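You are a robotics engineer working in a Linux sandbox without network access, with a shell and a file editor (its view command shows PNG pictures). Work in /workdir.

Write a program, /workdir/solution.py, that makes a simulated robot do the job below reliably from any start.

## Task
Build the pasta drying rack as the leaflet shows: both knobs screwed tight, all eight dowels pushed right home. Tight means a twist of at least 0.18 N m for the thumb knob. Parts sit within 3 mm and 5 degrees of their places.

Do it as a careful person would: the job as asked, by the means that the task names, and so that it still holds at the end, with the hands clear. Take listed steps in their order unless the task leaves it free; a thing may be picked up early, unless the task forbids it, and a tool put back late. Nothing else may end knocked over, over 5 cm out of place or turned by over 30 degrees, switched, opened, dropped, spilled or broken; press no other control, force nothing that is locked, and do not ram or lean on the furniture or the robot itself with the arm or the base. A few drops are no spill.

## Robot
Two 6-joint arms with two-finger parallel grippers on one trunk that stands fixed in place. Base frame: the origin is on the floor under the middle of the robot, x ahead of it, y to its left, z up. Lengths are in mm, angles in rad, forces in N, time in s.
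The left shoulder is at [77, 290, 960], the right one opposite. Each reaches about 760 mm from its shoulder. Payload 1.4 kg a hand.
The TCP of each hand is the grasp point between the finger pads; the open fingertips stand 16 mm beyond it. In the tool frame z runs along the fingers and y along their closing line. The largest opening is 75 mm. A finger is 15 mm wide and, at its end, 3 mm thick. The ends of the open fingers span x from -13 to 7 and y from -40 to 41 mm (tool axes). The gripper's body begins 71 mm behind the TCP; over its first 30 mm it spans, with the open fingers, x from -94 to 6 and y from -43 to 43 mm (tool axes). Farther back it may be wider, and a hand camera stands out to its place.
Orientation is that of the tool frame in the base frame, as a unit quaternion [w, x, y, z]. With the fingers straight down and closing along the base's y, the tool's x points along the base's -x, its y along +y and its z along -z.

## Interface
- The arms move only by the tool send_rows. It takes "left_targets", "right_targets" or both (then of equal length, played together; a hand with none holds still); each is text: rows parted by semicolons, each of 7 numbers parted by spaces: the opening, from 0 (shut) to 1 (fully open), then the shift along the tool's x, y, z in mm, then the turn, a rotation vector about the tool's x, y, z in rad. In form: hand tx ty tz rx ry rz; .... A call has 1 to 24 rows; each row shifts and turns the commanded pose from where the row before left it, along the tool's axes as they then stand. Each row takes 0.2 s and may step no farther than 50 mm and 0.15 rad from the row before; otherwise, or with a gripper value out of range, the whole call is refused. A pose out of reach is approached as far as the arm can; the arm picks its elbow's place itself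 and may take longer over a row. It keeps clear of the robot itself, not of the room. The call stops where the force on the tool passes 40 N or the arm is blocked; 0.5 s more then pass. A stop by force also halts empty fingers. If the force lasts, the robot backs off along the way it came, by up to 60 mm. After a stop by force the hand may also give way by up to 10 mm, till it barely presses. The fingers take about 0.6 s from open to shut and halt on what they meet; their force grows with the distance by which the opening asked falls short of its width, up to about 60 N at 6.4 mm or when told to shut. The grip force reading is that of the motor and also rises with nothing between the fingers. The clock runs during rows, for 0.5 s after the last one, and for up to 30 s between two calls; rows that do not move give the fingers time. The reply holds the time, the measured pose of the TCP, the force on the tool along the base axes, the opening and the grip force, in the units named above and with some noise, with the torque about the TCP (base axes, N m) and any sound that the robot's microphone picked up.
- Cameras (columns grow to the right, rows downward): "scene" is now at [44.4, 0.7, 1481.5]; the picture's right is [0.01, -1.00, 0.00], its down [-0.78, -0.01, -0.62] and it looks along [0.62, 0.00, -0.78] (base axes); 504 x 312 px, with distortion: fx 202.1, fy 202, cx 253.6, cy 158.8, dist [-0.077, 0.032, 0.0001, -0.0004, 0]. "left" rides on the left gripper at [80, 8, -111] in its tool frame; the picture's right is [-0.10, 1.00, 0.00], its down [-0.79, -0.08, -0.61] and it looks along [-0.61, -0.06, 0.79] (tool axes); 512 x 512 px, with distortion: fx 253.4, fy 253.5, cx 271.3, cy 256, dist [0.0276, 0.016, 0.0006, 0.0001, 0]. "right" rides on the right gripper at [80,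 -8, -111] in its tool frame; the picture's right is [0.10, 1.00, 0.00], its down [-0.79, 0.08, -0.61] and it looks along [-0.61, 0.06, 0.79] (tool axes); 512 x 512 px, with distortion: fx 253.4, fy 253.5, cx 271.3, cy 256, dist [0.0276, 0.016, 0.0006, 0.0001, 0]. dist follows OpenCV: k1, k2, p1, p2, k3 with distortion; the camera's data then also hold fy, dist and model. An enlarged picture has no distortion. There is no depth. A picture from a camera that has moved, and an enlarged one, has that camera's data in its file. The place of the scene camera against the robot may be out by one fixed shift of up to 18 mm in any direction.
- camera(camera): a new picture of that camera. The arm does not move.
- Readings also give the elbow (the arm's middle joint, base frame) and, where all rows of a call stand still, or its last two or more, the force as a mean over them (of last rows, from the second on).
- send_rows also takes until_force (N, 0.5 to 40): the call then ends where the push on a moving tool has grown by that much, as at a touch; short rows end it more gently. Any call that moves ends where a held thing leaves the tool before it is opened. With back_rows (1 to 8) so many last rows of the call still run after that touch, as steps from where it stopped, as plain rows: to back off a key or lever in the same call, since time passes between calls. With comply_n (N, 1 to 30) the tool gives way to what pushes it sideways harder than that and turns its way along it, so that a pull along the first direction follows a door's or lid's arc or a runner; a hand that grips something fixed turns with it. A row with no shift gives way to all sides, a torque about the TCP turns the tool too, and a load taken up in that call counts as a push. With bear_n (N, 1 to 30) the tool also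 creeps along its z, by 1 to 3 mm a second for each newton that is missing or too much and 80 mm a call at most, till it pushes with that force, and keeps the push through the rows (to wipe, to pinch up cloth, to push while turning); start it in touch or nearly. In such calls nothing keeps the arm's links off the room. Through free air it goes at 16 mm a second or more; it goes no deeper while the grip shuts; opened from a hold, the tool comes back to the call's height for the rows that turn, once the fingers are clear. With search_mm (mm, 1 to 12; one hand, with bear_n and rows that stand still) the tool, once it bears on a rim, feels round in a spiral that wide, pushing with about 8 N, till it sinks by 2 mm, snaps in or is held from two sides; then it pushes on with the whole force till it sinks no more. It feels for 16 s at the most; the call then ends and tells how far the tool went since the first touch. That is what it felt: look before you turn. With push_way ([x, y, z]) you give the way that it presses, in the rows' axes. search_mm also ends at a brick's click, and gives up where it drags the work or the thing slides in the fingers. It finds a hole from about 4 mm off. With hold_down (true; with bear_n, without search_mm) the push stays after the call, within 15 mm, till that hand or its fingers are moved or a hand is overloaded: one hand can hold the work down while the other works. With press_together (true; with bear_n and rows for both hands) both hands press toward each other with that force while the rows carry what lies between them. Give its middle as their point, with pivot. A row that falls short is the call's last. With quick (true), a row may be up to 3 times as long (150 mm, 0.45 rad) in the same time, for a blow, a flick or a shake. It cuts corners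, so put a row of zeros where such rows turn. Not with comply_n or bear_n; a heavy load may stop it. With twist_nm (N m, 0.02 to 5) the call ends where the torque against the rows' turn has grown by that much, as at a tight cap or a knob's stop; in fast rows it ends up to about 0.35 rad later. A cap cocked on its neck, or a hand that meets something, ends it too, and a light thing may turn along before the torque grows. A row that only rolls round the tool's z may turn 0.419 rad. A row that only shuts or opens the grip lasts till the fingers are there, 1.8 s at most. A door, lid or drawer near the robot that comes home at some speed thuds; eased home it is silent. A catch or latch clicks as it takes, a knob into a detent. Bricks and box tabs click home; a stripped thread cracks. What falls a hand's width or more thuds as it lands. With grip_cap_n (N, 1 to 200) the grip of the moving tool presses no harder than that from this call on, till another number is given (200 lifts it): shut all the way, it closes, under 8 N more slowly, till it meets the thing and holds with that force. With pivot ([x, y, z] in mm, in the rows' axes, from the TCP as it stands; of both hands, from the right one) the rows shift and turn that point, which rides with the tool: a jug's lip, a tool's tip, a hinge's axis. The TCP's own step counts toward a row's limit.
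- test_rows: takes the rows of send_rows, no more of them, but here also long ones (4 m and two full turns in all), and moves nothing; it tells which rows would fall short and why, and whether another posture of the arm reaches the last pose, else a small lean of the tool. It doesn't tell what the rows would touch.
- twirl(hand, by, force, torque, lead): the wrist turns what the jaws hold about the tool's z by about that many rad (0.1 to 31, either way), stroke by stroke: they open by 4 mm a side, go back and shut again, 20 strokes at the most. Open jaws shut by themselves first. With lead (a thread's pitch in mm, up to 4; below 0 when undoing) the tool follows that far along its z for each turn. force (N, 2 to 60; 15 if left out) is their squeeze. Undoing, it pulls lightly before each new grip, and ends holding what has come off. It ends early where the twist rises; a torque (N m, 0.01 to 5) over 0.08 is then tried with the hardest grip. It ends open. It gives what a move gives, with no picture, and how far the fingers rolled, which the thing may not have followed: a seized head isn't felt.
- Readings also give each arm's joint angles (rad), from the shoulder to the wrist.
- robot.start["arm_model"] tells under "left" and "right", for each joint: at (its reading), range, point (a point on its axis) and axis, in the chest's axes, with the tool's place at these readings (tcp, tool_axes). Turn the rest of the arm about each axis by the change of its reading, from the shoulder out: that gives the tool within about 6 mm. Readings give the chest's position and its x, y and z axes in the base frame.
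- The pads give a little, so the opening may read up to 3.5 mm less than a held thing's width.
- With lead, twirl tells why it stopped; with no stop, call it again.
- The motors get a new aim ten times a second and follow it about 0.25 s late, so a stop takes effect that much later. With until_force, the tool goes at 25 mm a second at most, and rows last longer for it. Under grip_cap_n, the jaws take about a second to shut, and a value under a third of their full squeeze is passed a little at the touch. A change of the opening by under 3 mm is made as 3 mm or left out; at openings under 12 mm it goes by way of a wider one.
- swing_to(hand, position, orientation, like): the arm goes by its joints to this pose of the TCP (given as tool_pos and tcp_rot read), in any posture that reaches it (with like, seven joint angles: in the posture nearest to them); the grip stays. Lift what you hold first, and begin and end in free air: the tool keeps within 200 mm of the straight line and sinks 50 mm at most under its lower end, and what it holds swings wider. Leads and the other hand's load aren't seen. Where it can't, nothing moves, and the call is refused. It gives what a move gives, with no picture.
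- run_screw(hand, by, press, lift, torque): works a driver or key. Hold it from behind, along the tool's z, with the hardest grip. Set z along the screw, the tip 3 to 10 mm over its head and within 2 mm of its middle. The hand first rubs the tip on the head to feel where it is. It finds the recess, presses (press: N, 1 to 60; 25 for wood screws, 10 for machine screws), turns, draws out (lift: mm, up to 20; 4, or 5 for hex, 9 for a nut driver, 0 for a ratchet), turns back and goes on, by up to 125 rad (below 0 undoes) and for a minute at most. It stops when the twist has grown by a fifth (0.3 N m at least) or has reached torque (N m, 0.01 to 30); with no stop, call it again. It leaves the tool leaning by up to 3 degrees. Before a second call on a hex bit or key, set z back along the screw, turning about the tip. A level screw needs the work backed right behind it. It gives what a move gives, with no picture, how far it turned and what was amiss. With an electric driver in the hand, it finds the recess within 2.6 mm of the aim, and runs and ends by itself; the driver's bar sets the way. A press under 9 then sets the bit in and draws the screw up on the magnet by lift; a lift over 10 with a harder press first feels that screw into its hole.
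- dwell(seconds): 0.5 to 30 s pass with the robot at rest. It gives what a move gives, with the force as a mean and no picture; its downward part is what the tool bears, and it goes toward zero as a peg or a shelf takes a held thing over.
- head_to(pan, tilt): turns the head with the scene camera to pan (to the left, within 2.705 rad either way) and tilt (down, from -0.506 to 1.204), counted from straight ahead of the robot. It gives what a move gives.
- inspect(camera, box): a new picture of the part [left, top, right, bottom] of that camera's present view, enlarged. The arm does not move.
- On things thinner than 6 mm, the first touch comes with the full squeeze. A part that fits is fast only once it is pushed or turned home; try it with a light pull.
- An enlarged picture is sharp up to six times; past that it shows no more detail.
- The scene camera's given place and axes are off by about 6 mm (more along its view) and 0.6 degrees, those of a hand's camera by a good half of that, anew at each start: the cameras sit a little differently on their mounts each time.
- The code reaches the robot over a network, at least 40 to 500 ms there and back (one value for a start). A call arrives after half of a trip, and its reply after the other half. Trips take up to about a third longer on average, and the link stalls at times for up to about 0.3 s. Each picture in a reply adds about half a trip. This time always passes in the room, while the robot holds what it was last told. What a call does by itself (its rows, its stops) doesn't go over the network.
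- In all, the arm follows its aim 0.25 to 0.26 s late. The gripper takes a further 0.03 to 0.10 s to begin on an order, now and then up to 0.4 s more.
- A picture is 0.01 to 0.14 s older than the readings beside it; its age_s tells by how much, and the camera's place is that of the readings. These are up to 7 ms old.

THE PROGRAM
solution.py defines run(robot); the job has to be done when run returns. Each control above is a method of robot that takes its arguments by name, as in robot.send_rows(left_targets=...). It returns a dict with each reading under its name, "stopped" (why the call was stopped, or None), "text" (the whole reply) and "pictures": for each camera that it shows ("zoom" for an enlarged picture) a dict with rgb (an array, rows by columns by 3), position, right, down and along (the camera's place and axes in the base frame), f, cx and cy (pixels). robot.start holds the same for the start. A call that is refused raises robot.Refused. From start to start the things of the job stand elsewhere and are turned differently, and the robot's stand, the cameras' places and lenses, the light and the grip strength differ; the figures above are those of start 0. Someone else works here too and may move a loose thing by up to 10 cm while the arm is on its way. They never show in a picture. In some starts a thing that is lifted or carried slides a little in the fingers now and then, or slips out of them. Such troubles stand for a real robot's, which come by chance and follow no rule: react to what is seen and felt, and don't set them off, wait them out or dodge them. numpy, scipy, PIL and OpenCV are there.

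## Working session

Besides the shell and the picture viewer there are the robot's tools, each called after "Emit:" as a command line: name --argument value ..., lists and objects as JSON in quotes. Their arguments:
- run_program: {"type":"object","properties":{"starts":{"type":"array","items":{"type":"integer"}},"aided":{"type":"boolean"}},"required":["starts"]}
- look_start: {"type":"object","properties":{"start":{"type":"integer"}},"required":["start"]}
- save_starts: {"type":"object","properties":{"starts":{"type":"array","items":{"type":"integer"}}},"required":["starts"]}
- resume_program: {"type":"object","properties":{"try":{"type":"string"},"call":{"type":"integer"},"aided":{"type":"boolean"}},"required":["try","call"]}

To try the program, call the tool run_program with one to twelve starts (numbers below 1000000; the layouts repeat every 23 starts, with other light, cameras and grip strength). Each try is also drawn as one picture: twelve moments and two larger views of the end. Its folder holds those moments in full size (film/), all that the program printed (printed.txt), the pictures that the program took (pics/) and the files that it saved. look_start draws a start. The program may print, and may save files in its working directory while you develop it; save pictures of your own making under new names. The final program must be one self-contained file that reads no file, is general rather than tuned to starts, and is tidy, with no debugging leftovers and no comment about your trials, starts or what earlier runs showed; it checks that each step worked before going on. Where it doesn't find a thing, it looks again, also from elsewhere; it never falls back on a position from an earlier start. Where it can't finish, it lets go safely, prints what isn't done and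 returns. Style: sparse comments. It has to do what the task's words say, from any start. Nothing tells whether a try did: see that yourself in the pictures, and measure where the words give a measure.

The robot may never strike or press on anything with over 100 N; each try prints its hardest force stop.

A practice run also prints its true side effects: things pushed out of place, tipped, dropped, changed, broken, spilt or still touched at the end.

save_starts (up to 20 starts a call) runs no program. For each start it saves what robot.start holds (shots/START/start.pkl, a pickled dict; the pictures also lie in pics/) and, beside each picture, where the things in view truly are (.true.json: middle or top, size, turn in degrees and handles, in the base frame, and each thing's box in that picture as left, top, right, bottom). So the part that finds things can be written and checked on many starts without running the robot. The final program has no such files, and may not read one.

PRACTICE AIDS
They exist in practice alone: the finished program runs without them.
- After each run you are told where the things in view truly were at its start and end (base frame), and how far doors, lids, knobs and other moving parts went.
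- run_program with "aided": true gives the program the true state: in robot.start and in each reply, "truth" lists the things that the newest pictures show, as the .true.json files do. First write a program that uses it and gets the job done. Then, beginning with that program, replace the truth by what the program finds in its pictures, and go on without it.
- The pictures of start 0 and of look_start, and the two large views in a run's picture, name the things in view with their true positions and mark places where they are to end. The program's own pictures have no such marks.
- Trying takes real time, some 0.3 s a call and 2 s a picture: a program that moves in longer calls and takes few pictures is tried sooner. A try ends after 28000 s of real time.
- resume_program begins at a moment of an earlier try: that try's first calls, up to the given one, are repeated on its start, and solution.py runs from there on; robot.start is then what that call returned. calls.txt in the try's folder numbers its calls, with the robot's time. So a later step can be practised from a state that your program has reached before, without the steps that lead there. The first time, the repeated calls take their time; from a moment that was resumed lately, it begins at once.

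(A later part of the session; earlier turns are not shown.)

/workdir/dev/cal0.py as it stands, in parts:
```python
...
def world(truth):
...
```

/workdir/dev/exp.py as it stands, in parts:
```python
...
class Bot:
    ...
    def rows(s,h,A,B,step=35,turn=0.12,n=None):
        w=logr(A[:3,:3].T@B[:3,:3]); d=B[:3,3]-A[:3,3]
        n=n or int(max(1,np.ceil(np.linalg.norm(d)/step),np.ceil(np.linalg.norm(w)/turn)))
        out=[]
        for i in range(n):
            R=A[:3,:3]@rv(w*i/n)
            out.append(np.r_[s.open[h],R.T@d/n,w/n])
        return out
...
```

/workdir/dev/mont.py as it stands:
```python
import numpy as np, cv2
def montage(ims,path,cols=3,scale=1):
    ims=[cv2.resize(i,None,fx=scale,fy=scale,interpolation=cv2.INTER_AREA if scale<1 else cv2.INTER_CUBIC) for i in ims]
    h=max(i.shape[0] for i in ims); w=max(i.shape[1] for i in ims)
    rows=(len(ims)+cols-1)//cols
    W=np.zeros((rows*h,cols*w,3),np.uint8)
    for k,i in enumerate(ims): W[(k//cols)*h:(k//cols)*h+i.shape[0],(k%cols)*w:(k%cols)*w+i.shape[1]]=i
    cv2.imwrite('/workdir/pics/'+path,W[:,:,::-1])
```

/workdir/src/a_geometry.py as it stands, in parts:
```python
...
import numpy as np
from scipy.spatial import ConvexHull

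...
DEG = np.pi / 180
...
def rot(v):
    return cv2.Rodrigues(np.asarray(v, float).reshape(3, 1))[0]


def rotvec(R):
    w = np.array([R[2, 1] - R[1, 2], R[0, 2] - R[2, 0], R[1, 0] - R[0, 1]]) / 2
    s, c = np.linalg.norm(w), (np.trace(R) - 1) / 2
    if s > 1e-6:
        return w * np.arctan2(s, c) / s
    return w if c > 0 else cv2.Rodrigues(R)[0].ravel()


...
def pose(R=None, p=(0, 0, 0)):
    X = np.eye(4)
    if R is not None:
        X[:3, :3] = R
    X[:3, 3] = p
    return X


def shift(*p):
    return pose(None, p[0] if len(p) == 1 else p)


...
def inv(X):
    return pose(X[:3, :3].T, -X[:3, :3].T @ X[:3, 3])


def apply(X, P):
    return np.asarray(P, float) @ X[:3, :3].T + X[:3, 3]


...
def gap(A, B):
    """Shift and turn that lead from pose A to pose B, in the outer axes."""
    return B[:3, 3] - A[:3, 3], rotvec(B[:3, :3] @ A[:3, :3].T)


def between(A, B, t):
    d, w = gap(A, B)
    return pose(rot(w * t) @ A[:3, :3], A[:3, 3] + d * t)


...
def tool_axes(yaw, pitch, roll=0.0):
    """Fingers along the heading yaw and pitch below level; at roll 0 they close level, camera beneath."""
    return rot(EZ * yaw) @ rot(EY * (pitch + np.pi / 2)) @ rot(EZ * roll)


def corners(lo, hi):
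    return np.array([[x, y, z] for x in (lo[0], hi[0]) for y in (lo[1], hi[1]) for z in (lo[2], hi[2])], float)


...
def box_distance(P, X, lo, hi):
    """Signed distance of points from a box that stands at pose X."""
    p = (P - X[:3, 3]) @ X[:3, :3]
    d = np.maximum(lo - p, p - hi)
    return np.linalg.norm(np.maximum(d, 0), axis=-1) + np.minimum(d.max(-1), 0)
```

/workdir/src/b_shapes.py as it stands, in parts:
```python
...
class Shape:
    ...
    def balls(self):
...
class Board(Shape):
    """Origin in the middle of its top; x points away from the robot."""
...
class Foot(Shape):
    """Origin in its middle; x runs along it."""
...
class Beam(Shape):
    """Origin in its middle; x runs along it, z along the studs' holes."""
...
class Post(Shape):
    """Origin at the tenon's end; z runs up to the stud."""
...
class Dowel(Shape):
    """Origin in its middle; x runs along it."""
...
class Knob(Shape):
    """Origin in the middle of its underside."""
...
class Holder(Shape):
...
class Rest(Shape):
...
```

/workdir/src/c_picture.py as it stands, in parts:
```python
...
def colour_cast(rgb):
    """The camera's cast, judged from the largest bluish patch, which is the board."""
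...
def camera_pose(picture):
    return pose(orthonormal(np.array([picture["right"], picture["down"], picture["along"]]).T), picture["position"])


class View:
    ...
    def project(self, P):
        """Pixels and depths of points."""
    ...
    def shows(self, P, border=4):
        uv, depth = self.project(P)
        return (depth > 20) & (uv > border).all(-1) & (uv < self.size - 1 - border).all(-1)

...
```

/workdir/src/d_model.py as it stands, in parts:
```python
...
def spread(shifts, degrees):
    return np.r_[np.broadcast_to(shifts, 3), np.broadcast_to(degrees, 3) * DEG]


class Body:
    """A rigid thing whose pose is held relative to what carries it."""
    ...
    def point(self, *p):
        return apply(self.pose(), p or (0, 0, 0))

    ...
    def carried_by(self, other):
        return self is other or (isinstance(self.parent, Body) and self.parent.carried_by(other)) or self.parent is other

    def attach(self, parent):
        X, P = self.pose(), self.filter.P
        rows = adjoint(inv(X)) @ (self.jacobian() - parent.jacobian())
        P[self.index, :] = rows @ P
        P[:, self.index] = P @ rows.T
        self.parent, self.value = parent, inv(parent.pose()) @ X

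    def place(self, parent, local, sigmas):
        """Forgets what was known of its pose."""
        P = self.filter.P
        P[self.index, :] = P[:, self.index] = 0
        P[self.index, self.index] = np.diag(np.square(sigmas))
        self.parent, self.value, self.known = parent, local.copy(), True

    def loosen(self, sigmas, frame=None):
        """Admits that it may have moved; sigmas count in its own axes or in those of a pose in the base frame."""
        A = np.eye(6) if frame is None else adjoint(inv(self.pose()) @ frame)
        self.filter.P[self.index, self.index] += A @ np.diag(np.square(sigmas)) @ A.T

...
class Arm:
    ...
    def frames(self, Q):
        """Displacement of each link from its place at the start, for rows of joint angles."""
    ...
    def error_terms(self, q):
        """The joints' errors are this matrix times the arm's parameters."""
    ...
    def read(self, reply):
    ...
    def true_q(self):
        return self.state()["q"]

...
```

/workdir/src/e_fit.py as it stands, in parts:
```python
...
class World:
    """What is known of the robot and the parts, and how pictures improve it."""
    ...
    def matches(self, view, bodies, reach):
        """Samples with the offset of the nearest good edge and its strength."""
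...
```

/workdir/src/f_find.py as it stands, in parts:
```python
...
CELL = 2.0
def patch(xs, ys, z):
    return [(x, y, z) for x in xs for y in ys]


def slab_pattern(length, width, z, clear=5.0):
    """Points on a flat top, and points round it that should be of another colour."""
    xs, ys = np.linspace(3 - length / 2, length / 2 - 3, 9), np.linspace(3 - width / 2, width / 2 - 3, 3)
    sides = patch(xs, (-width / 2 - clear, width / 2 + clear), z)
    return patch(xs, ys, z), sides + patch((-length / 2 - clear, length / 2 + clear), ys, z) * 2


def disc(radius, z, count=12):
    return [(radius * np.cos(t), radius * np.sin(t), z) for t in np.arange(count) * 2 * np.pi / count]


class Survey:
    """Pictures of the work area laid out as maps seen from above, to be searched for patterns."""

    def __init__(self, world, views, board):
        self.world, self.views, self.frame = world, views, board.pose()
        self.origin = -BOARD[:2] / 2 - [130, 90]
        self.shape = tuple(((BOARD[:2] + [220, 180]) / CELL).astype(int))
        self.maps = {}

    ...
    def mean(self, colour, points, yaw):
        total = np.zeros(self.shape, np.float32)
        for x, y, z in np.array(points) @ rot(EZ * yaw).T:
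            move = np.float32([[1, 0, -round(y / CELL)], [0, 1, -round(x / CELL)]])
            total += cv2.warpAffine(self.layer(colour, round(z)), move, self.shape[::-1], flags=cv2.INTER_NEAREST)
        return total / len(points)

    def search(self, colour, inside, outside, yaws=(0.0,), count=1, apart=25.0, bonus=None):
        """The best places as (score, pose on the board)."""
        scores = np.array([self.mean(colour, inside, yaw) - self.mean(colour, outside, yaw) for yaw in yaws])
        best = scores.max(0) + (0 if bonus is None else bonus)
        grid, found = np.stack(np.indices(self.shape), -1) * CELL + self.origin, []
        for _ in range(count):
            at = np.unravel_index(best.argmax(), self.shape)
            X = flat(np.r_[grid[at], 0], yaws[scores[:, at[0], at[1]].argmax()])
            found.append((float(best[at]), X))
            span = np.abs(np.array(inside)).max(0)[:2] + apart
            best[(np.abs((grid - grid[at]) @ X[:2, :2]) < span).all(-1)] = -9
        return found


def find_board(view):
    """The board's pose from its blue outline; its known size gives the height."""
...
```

```bash
cd /workdir/src; cat > g_motion.py <<'E'
from f_find import *

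JOINT_COST = np.array([450, 450, 330, 200, 170, 110.0])
TRUNK = (np.array([-200, -190, 0.0]), np.array([110, 190, 1500.0]))


class Trouble(Exception):
    """A step did not work out."""


class Room:
    """What one arm has to keep clear of."""

    def __init__(self, world, board, arm, ignore=(), width=None, others=True, moved=None):
        self.arm, self.width = arm, arm.width if width is None else width
        known = [b for b in world.bodies if b.known and b not in ignore]
        where = lambda b: b.pose() if not moved or not b.carried_by(moved[0]) else moved[1] @ b.pose()
        load = lambda a: np.vstack([np.zeros((0, 4))] + [
            np.c_[apply(inv(a.pose()) @ b.pose(), b.shape.balls()[:, :3]), b.shape.balls()[:, 3]] for b in known if b.carried_by(a)])
        self.load = load(arm)
        loose = [b for b in known if not any(b.carried_by(a) for a in world.arms.values()) or (moved and b.carried_by(moved[0]))]
        self.boxes = [(where(b), lo, hi) for b in loose for lo, hi in b.shape.boxes] + [(np.eye(4), *TRUNK)]
        if board is not None:
            B, edge = board.pose(), BOARD[1] / 2 + 10
            self.boxes += [(B, np.array(lo, float), np.array(hi, float)) for lo, hi in (
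                ((-280, -900, -60), (900, 900, -BOARD[2])), ((240, -900, -60), (900, 900, 330)),
                ((-200, edge, -60), (900, 900, 45)), ((-200, -900, -60), (900, -edge, 45)))]
        self.other = None
        if others:
            other = next(a for a in world.arms.values() if a is not arm)
            centres, radii = other.balls(other.true_q(), other.width, load(other))
            self.other = centres[0], radii + 4

    def clearance(self, Q):
        centres, radii = self.arm.balls(Q, self.width, self.load)
        low, high = centres.min((0, 1)) - 110, centres.max((0, 1)) + 110
        least = np.full(len(centres), 60.0)
        for X, lo, hi in self.boxes:
            box = apply(X, corners(lo, hi))
            if (box.max(0) > low).all() and (box.min(0) < high).all():
                least = np.minimum(least, (box_distance(centres, X, lo, hi) - radii).min(1))
        if self.other is not None:
            near = ((self.other[0] > low - 50) & (self.other[0] < high + 50)).all(1)
            if near.any():
                there, size = self.other[0][near], self.other[1][near]
                square = (centres ** 2).sum(-1)[..., None] + (there ** 2).sum(-1) - 2 * centres @ there.T
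                least = np.minimum(least, (np.sqrt(np.maximum(square, 0)) - size - radii[:, None]).min((1, 2)))
        return least

    def route(self, start, goal, rng, wanted=22.0):
        """Way points in joint space: a lazy shortest path through postures drawn between the two."""
        arm, ends = self.arm, np.array([start, goal])
        at_ends = self.clearance(ends)
        length = lambda d: np.linalg.norm(d * JOINT_COST, axis=-1)

        def free(Q):
            need = np.min([np.minimum(c - 1.5 + 0.12 * length(Q - q), wanted) for c, q in zip(at_ends, ends)], 0)
            return self.clearance(Q) >= need

        def passable(a, b):
            Q = np.linspace(a, b, int(length(b - a) / 14) + 2)
            return free(Q[::4]).all() and free(Q).all()

        if passable(start, goal):
            return ends
        for count, scatter in ((50, 0.2), (120, 0.35), (200, 0.5)):
            lifted = [arm.ik(shift(0, 0, up) @ arm.fk(q) @ shift(0, 0, -back))
                      for q in ends for up in (0, 30, 70, 130, 200) for back in (0, 50, 120) if up or back]
            t = rng.random((count, 1))
            Q = start + (goal - start) * t + rng.standard_normal((count, 6)) * scatter - [0, 0.7 * scatter, 0, 0, 0, 0]
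            Q = np.vstack([q for q, margin in lifted if margin > 0.03] + [Q])
            Q = Q[(np.abs(arm.ik(arm.frames(Q)[:, 5] @ arm.tool)[0] - Q).max(1) < 0.01)
                  & (arm.ik(arm.frames(Q)[:, 5] @ arm.tool)[1] > 0.05)]
            Q = np.vstack([ends, Q[free(Q)]])
            cost, checked = length(Q[:, None] - Q[None]) + 40, set()
            for _ in range(250):
                far, before = dijkstra(cost, indices=0, return_predecessors=True)
                if not np.isfinite(far[1]):
                    break
                path = [1]
                while path[0]:
                    path.insert(0, before[path[0]])
                for i, j in zip(path, path[1:]):
                    if (i, j) not in checked and not passable(Q[i], Q[j]):
                        cost[i, j] = cost[j, i] = np.inf
                        break
                    checked.add((i, j))
                else:
                    return Q[path]
        if wanted > 10:
            return self.route(start, goal, rng, 8.0)
        raise Trouble(f"no clear way for the {arm.side} arm")


class Driver:
    """Moves the arms in terms of where the hands truly are, and takes pictures."""

    def __init__(self, robot):
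        self.robot, self.world, self.reply = robot, World(robot.start), robot.start
        self.left, self.right = self.world.arms["left"], self.world.arms["right"]
        self.board, self.frames = None, {side: robot.start["pictures"][side] for side in ("left", "right", "scene")}
        for arm in (self.left, self.right):
            arm.aim, arm.opening = arm.read_pose, min(arm.width / FULL_OPEN, 1.0)

    def call(self, name, **arguments):
        reply = getattr(self.robot, name)(**arguments)
        if "left_tool_pos" in reply:
            self.reply = reply
            self.world.read(reply)
        return reply

    def other(self, arm):
        return self.left if arm is self.right else self.right

    def room(self, arm, **options):
        return Room(self.world, self.board, arm, **options)

    def force(self, arm):
        return np.array(self.reply.get(arm.side + "_mean force") or self.reply[arm.side + "_ft_force"])

    def play(self, aims, **options):
        """Sends aims, one to a row, for one or both arms. Returns why the robot stopped, if it did."""
        for first in range(0, max(map(len, aims.values())), 24):
            targets, last = {}, {}
            for arm, poses in aims.items():
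                rows, last[arm] = [], arm.aim
                for X in poses[first:first + 24]:
                    step = inv(last[arm]) @ X
                    rows.append(" ".join(f"{v:.5f}" for v in (arm.opening, *step[:3, 3], *rotvec(step[:3, :3]))))
                    last[arm] = X
                targets[arm.side + "_targets"] = ";".join(rows)
            stopped = self.call("send_rows", **targets, **options)["stopped"]
            for arm in aims:
                arm.aim = arm.read_pose if stopped or "bear_n" in options else last[arm]
            if stopped:
                return stopped
        return None

    def aim_for(self, arm, X):
        """The pose to ask for so that the hand truly gets to X."""
        q, _ = arm.ik(X)
        return arm.fk(q - arm.error_terms(q) @ arm.value) @ inv(arm.fk(q)) @ X

    def steps(self, A, B, pace, turn=0.13):
        d, w = gap(A, B)
        n = int(max(1, np.ceil(np.linalg.norm(d) / pace), np.ceil(np.linalg.norm(w) / turn)))
        return [between(A, B, (k + 1) / n) for k in range(n)]

    def line(self, arm, X, pace=25.0, **options):
        return self.play({arm: self.steps(arm.aim, self.aim_for(arm, X), pace)}, **options)

    def nudge(self, arm, d, w=(0, 0, 0), pace=10.0, **options):
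        """Moves the aim by a shift and a turn in base axes."""
        X = arm.pose()
        step = inv(X) @ pose(rot(w) @ X[:3, :3], X[:3, 3] + d)
        return self.play({arm: self.steps(arm.aim, arm.aim @ step, pace)}, **options)

    def settle(self, arm, X, within=0.7, point=(0, 0, 0), tries=4):
        """Works off what friction leaves between the hand and X; point is the place in the hand that matters."""
        for _ in range(tries):
            d, w = gap(arm.pose(), X)
            if np.linalg.norm(apply(X, point) - apply(arm.pose(), point)) < within and np.linalg.norm(w) < 0.8 * DEG * within:
                return
            if np.linalg.norm(d) > 12:
                raise Trouble(f"the {arm.side} hand is held up")
            self.nudge(arm, d * 0.9, w * 0.9)

    def travel(self, arm, X, opening=None, ignore=(), pace=42.0):
        goal, margin = arm.ik(X)
        if margin < -0.02:
            raise Trouble(f"out of the {arm.side} arm's reach")
        arm.opening = arm.opening if opening is None else opening / FULL_OPEN
        room = self.room(arm, ignore=ignore, width=max(arm.width, opening or 0))
        way = room.route(arm.true_q(), goal, self.world.rng)
        Q = np.vstack([np.linspace(a, b, 60) for a, b in zip(way, way[1:])])
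        errors = [arm.error_terms(q) @ arm.value for q in (Q[0], Q[-1])]
        poses = arm.frames(Q - np.linspace(*errors, len(Q)))[:, 5] @ arm.tool
        poses[0] = arm.aim
        moves = [gap(A, B) for A, B in zip(poses, poses[1:])]
        done = np.r_[0, np.cumsum([max(np.linalg.norm(d) / pace, np.linalg.norm(w) / 0.135) for d, w in moves])]
        n = int(np.ceil(done[-1] + 1.2))
        speeds = np.ones(n)
        speeds[[0, -1]] = 0.4
        marks = np.interp(np.cumsum(speeds) / speeds.sum() * done[-1], done, np.arange(len(done)))
        aims = [between(poses[min(int(m), len(poses) - 2)], poses[min(int(m), len(poses) - 2) + 1], m - min(int(m), len(poses) - 2))
                for m in marks]
        stopped = self.play({arm: aims})
        if stopped or np.linalg.norm(gap(arm.pose(), X)[0]) > 20:
            raise Trouble(f"the {arm.side} arm did not arrive: {stopped}")

    def grip(self, arm, width, **options):
        arm.opening = width / FULL_OPEN
        return self.play({arm: [arm.aim]}, **options)

    def view(self, camera, points=None, border=25.0):
        """A picture, enlarged round the points if there are any; None if they lie outside it."""
        if points is None:
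            self.frames[camera.name] = picture = self.call("camera", camera=camera.name)["pictures"][camera.name]
        else:
            whole = View(self.frames[camera.name], camera)
            uv, depth = whole.project(np.atleast_2d(points))
            if depth.min() < 20 or not whole.shows(np.atleast_2d(points)).any():
                return None
            uv = np.clip(uv, 0, whole.size)
            need = uv.max(0) - uv.min(0) + 2 * border * whole.f[0] / depth.min()
            half = whole.size / 2 * np.clip((need / whole.size).max(), 1 / 6, 1)
            middle = np.clip((uv.max(0) + uv.min(0)) / 2, half, whole.size - half)
            box = [int(round(v)) for v in np.r_[middle - half, middle + half]]
            picture = self.call("inspect", camera=camera.name, box=box)["pictures"]["zoom"]
        return View(picture, camera)
E
sed -i 's/^from scipy.spatial import ConvexHull/from scipy.sparse.csgraph import dijkstra\nfrom scipy.spatial import ConvexHull/' a_geometry.py
cat > h_scene.py <<'E'
from g_motion import *

ON_BOARD = spread((5, 5, 0.15), (0.06, 0.06, 3))
MAY_TILT = spread((5, 5, 2), (2, 0.8, 3))


class Scene(Driver):
    """Finds the parts and learns the errors of the arms and cameras."""

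    def park(self, arm):
        s = -arm.sign
        self.travel(arm, pose(tool_axes(-s * 10 * DEG, 70 * DEG), (270, s * 480, 1000)))

    def overview(self):
        """Enlarged pictures from the head that together cover the work area."""
        B = self.board.pose()
        tiles = [corners((-250, y - 170, 0), (170, y + 170, 0)) for y in (-300, 0, 300)]
        return [v for v in (self.view(self.world.head, apply(B, tile), 5) for tile in tiles) if v]

    def find_work_board(self):
        for pan, tilt in ((0.0, 0.95), (0.3, 0.95), (-0.3, 0.95), (0.0, 0.7), (0.0, 1.15)):
            self.call("head_to", pan=pan, tilt=tilt)
            picture = self.frames["scene"] = self.call("camera", camera="scene")["pictures"]["scene"]
            if self.world.head is None:
                self.world.head = Body(self.world.filter, None, np.eye(4), np.zeros(6), name="scene")
            self.world.head.place(None, camera_pose(picture), spread(11, 0.45))
            view = View(picture, self.world.head)
            cast = colour_cast(view.rgb)
            if cast is None:
                continue
            view.camera.cast = cast
            X = find_board(view)
            if X is not None and view.shows(apply(X, Board().corners), 8).all():
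                self.board = self.world.add("board", Board(), self.world.head, inv(view.camera.pose()) @ X, np.zeros(6))
                self.board.attach(Fixed(self.world.filter))
                P = self.world.filter.P
                P[self.board.index.start + 3:self.board.index.start + 5, :] = 0
                P[:, self.board.index.start + 3:self.board.index.start + 5] = 0
                self.board.loosen(spread((10, 10, 12), (0.02, 0.02, 1)))
                return
        raise Trouble("the work board was not found")

    def find_parts(self):
        views = self.overview()
        self.world.fit(views)
        survey, add = Survey(self.world, views, self.board), self.world.add
        half_turn = np.arange(-90, 90, 3.0) * DEG
        (score, X), = survey.search("red", *slab_pattern(250, 120, 20), half_turn)
        print("foot", score)
        self.foot = add("foot", Foot(), self.board, X @ shift(0, 0, FOOT[2] / 2), ON_BOARD)
        (score, X), = survey.search("red", *slab_pattern(240, 44, 30, 9), half_turn, bonus=survey.without(X, FOOT[:2] / 2))
        print("beam", score)
        self.beam = add("beam", Beam(), self.board, X @ shift(0, 0, BEAM[2] / 2), ON_BOARD)
        self.posts, self.dowels, self.knobs = [], [], []
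        taken = 0
        for score, X in survey.search("wood", *POST_PATTERN, count=2, bonus=survey.mean("dark", HOLDER_PATTERN, 0)):
            print("post", score)
            holder = add("holder", Holder(), self.board, X, spread((5, 5, 0), (0, 0, 1)))
            self.posts.append(add("post", Post(), holder, np.eye(4), spread((0.4, 0.4, 0.1), (0.6, 0.6, 1))))
            taken = taken + survey.without(X, (30, 30))
        for score, X in survey.search("wood", *slab_pattern(150, 12, 15, 8), half_turn, count=8, apart=12):
            print("dowel", score)
            rest = add("rest", Rest(), self.board, X, spread((5, 5, 0), (0, 0, 2)))
            self.dowels.append(add("dowel", Dowel(), rest, shift(0, 0, DOWEL_REST), spread((0.5, 0.5, 0.2), (0, 0.1, 0.2))))
            taken = taken + survey.without(X, (70, 30))
        for score, X in survey.search("dark", *KNOB_PATTERN, count=2, apart=14, bonus=taken):
            print("knob", score)
            self.knobs.append(add("knob", Knob(), self.board, X, spread((5, 5, 0.15), (0.1, 0.1, 0))))
        return self.world.fit(views)

    def calibrate(self, arm):
        s, middle = -arm.sign, self.board.point()
        for yaw, pitch, roll, y, z in ((-25, 75, 0, 130, 200), (-40, 45, -45, 190, 230), (-5, 50, 50, 30, 240), (-25, 85, -40, 170, 140),
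                                       (20, 60, 10, 120, 160)):
            R = tool_axes(s * yaw * DEG, pitch * DEG, s * roll * DEG)
            tried = [pose(R, middle + (x, s * y, z)) for x in range(-110, -260, -15)]
            Q, margin = arm.ik(tried)
            good = np.flatnonzero((margin > 0.08) & (self.room(arm).clearance(Q) > 25))
            if len(good):
                self.travel(arm, tried[good[0]])
                view = self.view(arm.camera)
                cast = colour_cast(view.rgb)
                if cast is not None and not arm.camera.cast.any():
                    arm.camera.cast = cast
                self.world.fit([view])
E
python3 - <<'E'
import re
s=open('f_find.py').read()
s=s.replace('''class Survey:''','''POST_PATTERN = [(x, 0, z) for x in (-9, 0) for z in (26, 38, 50, 62)], [(0, y, z) for y in (-23, 23) for z in (26, 38, 50)]
HOLDER_PATTERN = patch((-15,), (-12, 0, 12), 10) + patch((-8, 0), (-14, 14), 15)
KNOB_PATTERN = disc(11, 14) + disc(5, 14, 4), disc(24, 9)


class Survey:''')
s=s.replace('''    def search(self, colour''','''    def without(self, X, half):
        """A penalty on a rectangle round a pose."""
        grid = np.stack(np.indices(self.shape), -1) * CELL + self.origin
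        return -9.0 * (np.abs((grid - X[:2, 3]) @ X[:2, :2]) < half).all(-1)

    def search(self, colour''')
open('f_find.py','w').write(s)
s=open('h_scene.py').read()
a=s.index('                self.board = self.world.add("board"'); b=s.index('                return\n        raise Trouble("the work')
s=s[:a]+'''                self.board = self.world.add("board", Board(), None, X, spread(18, (0.02, 0.02, 1.2)))
'''+s[b:]
open('h_scene.py','w').write(s)
E
cd ../dev; cat > dbg.py <<'E'
import sys,pickle,time,os,glob,traceback; sys.path.insert(0,'/workdir/src')
import importlib
last=sorted(glob.glob('/workdir/src/[a-z]_*.py'))[-1]
globals().update({k:v for k,v in vars(importlib.import_module(os.path.basename(last)[:-3])).items() if not k.startswith('__')})
from mont import montage
np.set_printoptions(precision=2,suppress=True,linewidth=200)
def overlay(w,view,bodies=None):
    bodies=[b for b in bodies or w.bodies if b.known and b.shape.colour]
    im=view.rgb.astype(np.uint8).copy()
    s=w.matches(view,bodies,3)
    for u,o,st,sg in zip(s['uv'],s['offset'],s['strength'],s['sigma']):
        ok=st>.2 and abs(o)<0.8+1.3*sg
        cv2.circle(im,tuple((u*16).astype(int).tolist()),14,(0,255,0) if ok else (255,0,255),-1,cv2.LINE_AA,4)
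    return im
CENTRE={'post':(0,0,112),'knob':(0,0,8.5),'board':(0,0,2)}
def compare(job,names=None):
    out=[]
    for b in job.world.bodies:
        if not b.shape.colour or not b.known or (names and b.name not in names): continue
        c=b.point(*CENTRE.get(b.name,(0,0,0)))
        ts=[t for t in job.truth.values() if t['name'].endswith(b.name)]
        if ts:
            t=min(ts,key=lambda t:np.linalg.norm(c-t['centre']))
            out.append('%s %s'%(b.name,np.round(c-t['centre'],1)))
    print('  est-true:',' '.join(out))
def watch(job,pics=True,fits=True):
    """Logs fits, calls and overlays of a job."""
    job.truth={}; job.count=0; job.nfit=0; t0=time.time()
    os.makedirs('ov',exist_ok=True)
    fit=job.world.fit; call=job.call
    def call2(name,**k):
        r=call(name,**k); job.count+=1
        if r.get('truth') is not None and 'pictures' in r and r['pictures']:
            if job.truth_clock!=job.reply['clock']: job.truth={}
            job.truth_clock=job.reply['clock']
            for t in r['truth']: job.truth[t['name'],tuple(t['centre'])]=t
        if r.get('stopped'): print('  [%d] STOPPED'%job.count,r['stopped'])
        return r
    def fit2(views,bodies=None):
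        t=time.time(); rep=fit(views,bodies); job.nfit+=1
        if fits: print('  fit%d [%d] %s t=%.0f (%.1fs) s=%.1f'%(job.nfit,job.count,'+'.join(v.camera.name[0]+'%.0f'%(v.f[0]/250) for v in views),job.reply['clock'],time.time()-t,job.world.surprise),' '.join('%s:%.2f/%d'%(b.name[:2],a,n) for b,(a,n) in rep.items() if n>2))
        if pics:
            for i,v in enumerate(views): cv2.imwrite('ov/%03d_%d.jpg'%(job.nfit,i),overlay(job.world,v,bodies)[:,:,::-1],[1,92])
        return rep
    job.truth_clock=-1; job.call=call2; job.world.fit=fit2; job.world.surprise=0
def arms(job):
    for a in (job.left,job.right):
        sd=np.sqrt(np.diag(job.world.filter.P))
        print('  ',a.side,a.value[:9]/DEG,'sd',sd[a.index][:9]/DEG,'cam',a.camera.value[:3,3],sd[a.camera.index][:3],a.camera.cast)
E
cat > show.py <<'E'
import sys,glob,cv2
from mont import montage
run=sorted(glob.glob('/workdir/runs/%03d_*'%int(sys.argv[1])))[0]
fs=[]
for a in sys.argv[2:]:
    if a.startswith('p'): fs+=sorted(glob.glob(run+'/pics/%03d_*.png'%int(a[1:])))
    elif '_' in a: n,i=a.split('_'); fs+=glob.glob(run+'/ov/%03d_%s.jpg'%(int(n),i))
    else: fs+=sorted(glob.glob(run+'/ov/%03d_*.jpg'%int(a)))
print([f.split('/')[-1] for f in fs])
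montage([cv2.imread(f)[:,:,::-1] for f in fs],'m.png',3 if len(fs)!=4 else 2)
E
cd ..; cat > solution.py <<'E'
import sys; sys.path.insert(0,'/workdir/dev')
from dbg import *
def run(robot):
    j=Scene(robot); watch(j)
    j.park(j.left); j.park(j.right)
    j.find_work_board(); j.find_parts(); compare(j)
    for a in (j.left,j.right):
        j.calibrate(a); j.park(a); arms(j)
    j.world.fit(j.overview()); compare(j)
E
```

```text
(no output)
```

Emit:
run_program --starts '[1]' --aided true

```text
start 1: the program ran to its end; ended at 29 s after 22 calls; force stops 0; side effects: none; picture: runs/009_start1/film.png
truly, at the start (base frame, mm): pasta rack foot middle [526.0, 108.0, 762.0], turned -90.0 degrees; pasta rack post middle [606.0, -22.0, 864.0], turned -90.0 degrees; pasta rack post middle [606.0, -102.0, 864.0], turned -90.0 degrees; pasta rack beam middle [525.0, 263.0, 767.0], turned -90.0 degrees; drying dowel middle [390.0, 408.0, 766.0], turned -180.0 degrees; drying dowel middle [430.0, 408.0, 766.0], turned -180.0 degrees; drying dowel middle [470.0, 408.0, 766.0], turned -180.0 degrees; drying dowel middle [510.0, 408.0, 766.0], turned -180.0 degrees; drying dowel middle [391.0, -192.0, 766.0], turned -180.0 degrees; drying dowel middle [431.0, -192.0, 766.0], turned -180.0 degrees; drying dowel middle [471.0, -192.0, 766.0], turned -180.0 degrees; drying dowel middle [511.0, -192.0, 766.0], turned -180.0 degrees; thumb knob middle [542.0, -51.0, 760.0], turned -103.0 degrees; thumb knob middle [386.0, 14.0, 760.0], turned -91.0 degrees; yellow t-shirt middle [610.0, -447.0, 772.0], its own corners (two of the hem, then the upper outer ends) [[615.0, -526.0, 741.0], [606.0, -454.0, 741.0], [709.0, -398.0, 741.0], [534.0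, -502.0, 741.0]], the middle of its top edge [633.0, -363.0, 745.0], 20% lying open
truly, at the end (base frame, mm): pasta rack foot middle [526.0, 108.0, 762.0], turned -90.0 degrees; pasta rack post middle [606.0, -22.0, 864.0], turned -90.0 degrees; pasta rack post middle [606.0, -102.0, 864.0], turned -90.0 degrees; pasta rack beam middle [525.0, 263.0, 767.0], turned -90.0 degrees; drying dowel middle [390.0, 408.0, 766.0], turned -180.0 degrees; drying dowel middle [430.0, 408.0, 766.0], turned -180.0 degrees; drying dowel middle [470.0, 408.0, 766.0], turned -180.0 degrees; drying dowel middle [510.0, 408.0, 766.0], turned -180.0 degrees; drying dowel middle [391.0, -192.0, 766.0], turned -180.0 degrees; drying dowel middle [431.0, -192.0, 766.0], turned -180.0 degrees; drying dowel middle [471.0, -192.0, 766.0], turned -180.0 degrees; drying dowel middle [511.0, -192.0, 766.0], turned -180.0 degrees; thumb knob middle [542.0, -51.0, 760.0], turned -103.0 degrees; thumb knob middle [386.0, 14.0, 760.0], turned -91.0 degrees; yellow t-shirt middle [610.0, -447.0, 772.0], its own corners (two of the hem, then the upper outer ends) [[615.0, -526.0, 741.0], [606.0, -454.0, 741.0], [709.0, -398.0, 741.0], [534.0, -502.0, 741.0]], the middle of its top edge [633.0, -363.0, 745.0], 20% lying open

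knob 0.8352628350257874
  fit2 [7] s3+s3+s3 t=5 (0.4s) s=3.1 bo:1.00/300 fo:0.99/227 be:0.91/241 po:0.90/34 po:0.89/24 do:0.91/58 do:0.90/63 do:0.91/60 do:0.70/63 do:0.91/55 do:0.87/56 do:0.78/54 do:0.96/54 kn:0.94/44 kn:0.86/47
  est-true: foot [-6.3 16.7 -4. ] beam [-6.5 17.1 -4. ] post [-4.2 17.  -4. ] post [-4.7 17.4 -4. ] dowel [-7.4 16.3 -4. ] dowel [-7.1 16.9 -4. ] dowel [-7.4 16.2 -4. ] dowel [-7.3 18.7 -4. ] dowel [-4.2 13.8 -4. ] dowel [-4. 15. -4.] dowel [-4.  14.9 -4. ] dowel [-4.2 14.5 -4. ] knob [-4.4 16.7 -3.5] knob [-5.5 15.7 -3.5]
  fit3 [9] l1 t=10 (0.2s) s=2.0 bo:0.95/93 fo:0.80/99 be:0.81/100 do:0.92/15 do:0.88/27 do:0.96/27 do:0.50/26 do:0.89/26 do:0.78/21 do:0.86/21 do:0.87/23 kn:0.78/21
  fit4 [11] l1 t=13 (0.1s) s=1.9 bo:0.91/46 fo:0.79/82 be:0.85/114 po:0.93/47 po:0.95/51 do:0.86/21 do:0.89/17 do:0.56/24 do:0.55/26 do:0.54/26 kn:0.75/20
  fit5 [13] l1 t=16 (0.1s) s=1.6 bo:0.99/82 fo:0.87/97 be:0.99/92 po:0.89/9 do:0.95/50 do:0.79/24 do:0.93/40 do:0.58/16
  fit6 [15] l1 t=18 (0.1s) s=1.2 bo:0.99/44 fo:0.83/107 be:0.88/107 po:0.98/46 do:0.94/40 do:0.57/40 do:0.77/45 do:0.60/35
   left [-0.34 -0.2  -0.13 -0.5  -0.71 -0.98  0.06  0.41  0.1 ] sd [0.39 0.36 0.72 0.77 0.21 0.32 0.04 0.23 0.06] cam [  77.96    6.75 -110.31] [1.15 1.23 0.96] [ 0.04 -0.08]
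   right [-0.   -0.   -0.   -0.   -0.    0.    0.07  0.3   0.12] sd [0.8  1.5  1.5  2.   2.   2.   0.05 0.4  0.08] cam [  80.42   -7.66 -110.68] [2.2 2.2 2.2] [0. 0.]
  fit7 [18] r1 t=24 (0.2s) s=1.7 bo:0.97/47 fo:1.00/83 be:0.88/86 po:0.90/46 po:0.96/57 do:0.76/17 do:0.62/24 do:0.90/27 do:0.93/25 do:0.88/20 kn:0.89/23
   left [-0.32 -0.2   0.04 -0.64 -0.7  -1.03  0.07  0.41  0.1 ] sd [0.34 0.35 0.67 0.69 0.2  0.31 0.04 0.22 0.06] cam [  78.01    6.7  -110.48] [1.09 1.22 0.96] [ 0.04 -0.08]
   right [-0.73  0.58 -0.05  1.22 -0.66 -0.73  0.07  0.35  0.13] sd [0.42 0.75 0.9  0.9  0.45 0.45 0.05 0.39 0.08] cam [  79.39   -8.47 -110.98] [2.01 2.05 2.09] [ 0.03 -0.06]
  fit8 [22] s3+s3+s3 t=28 (0.3s) s=0.9 bo:1.00/299 fo:0.98/220 be:0.92/239 po:0.89/37 po:0.96/26 do:0.95/58 do:0.91/63 do:0.91/60 do:0.86/63 do:0.92/54 do:0.80/56 do:0.96/54 do:0.91/54 kn:0.92/44 kn:0.84/47
  est-true: foot [ 2.9 -0.1 -0.6] beam [ 3.1  0.2 -0.5] post [ 3.7 -0.3 -0.5] post [ 3.1 -0.  -0.5] dowel [ 2.7 -0.1 -0.6] dowel [ 3.   0.2 -0.5] dowel [ 2.7 -0.1 -0.5] dowel [ 3.   1.6 -0.5] dowel [ 3.9 -2.7 -0.5] dowel [ 4.3 -1.9 -0.5] dowel [ 4.2 -1.8 -0.5] dowel [ 3.9 -2.1 -0.5] knob [ 4.1 -0.3 -0. ] knob [ 3.3 -0.8 -0. ]
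```

```bash
cd /workdir; ls; wc -l src/*.py dev/*.py; cat solution.py
```

```text
dev
pics
runs
shots
solution.py
src
start0
tab.py
  132 src/a_geometry.py
  198 src/b_shapes.py
   96 src/c_picture.py
  271 src/d_model.py
  161 src/e_fit.py
   90 src/f_find.py
  210 src/g_motion.py
   80 src/h_scene.py
   70 dev/cal0.py
   39 dev/cal1.py
   49 dev/dbg.py
   51 dev/exp.py
   44 dev/kin.py
    8 dev/mont.py
   13 dev/rect.py
   10 dev/show.py
   61 dev/vis0.py
 1583 total
import sys; sys.path.insert(0,'/workdir/dev')
from dbg import *
def run(robot):
    j=Scene(robot); watch(j)
    j.park(j.left); j.park(j.right)
    j.find_work_board(); j.find_parts(); compare(j)
    for a in (j.left,j.right):
        j.calibrate(a); j.park(a); arms(j)
    j.world.fit(j.overview()); compare(j)
```

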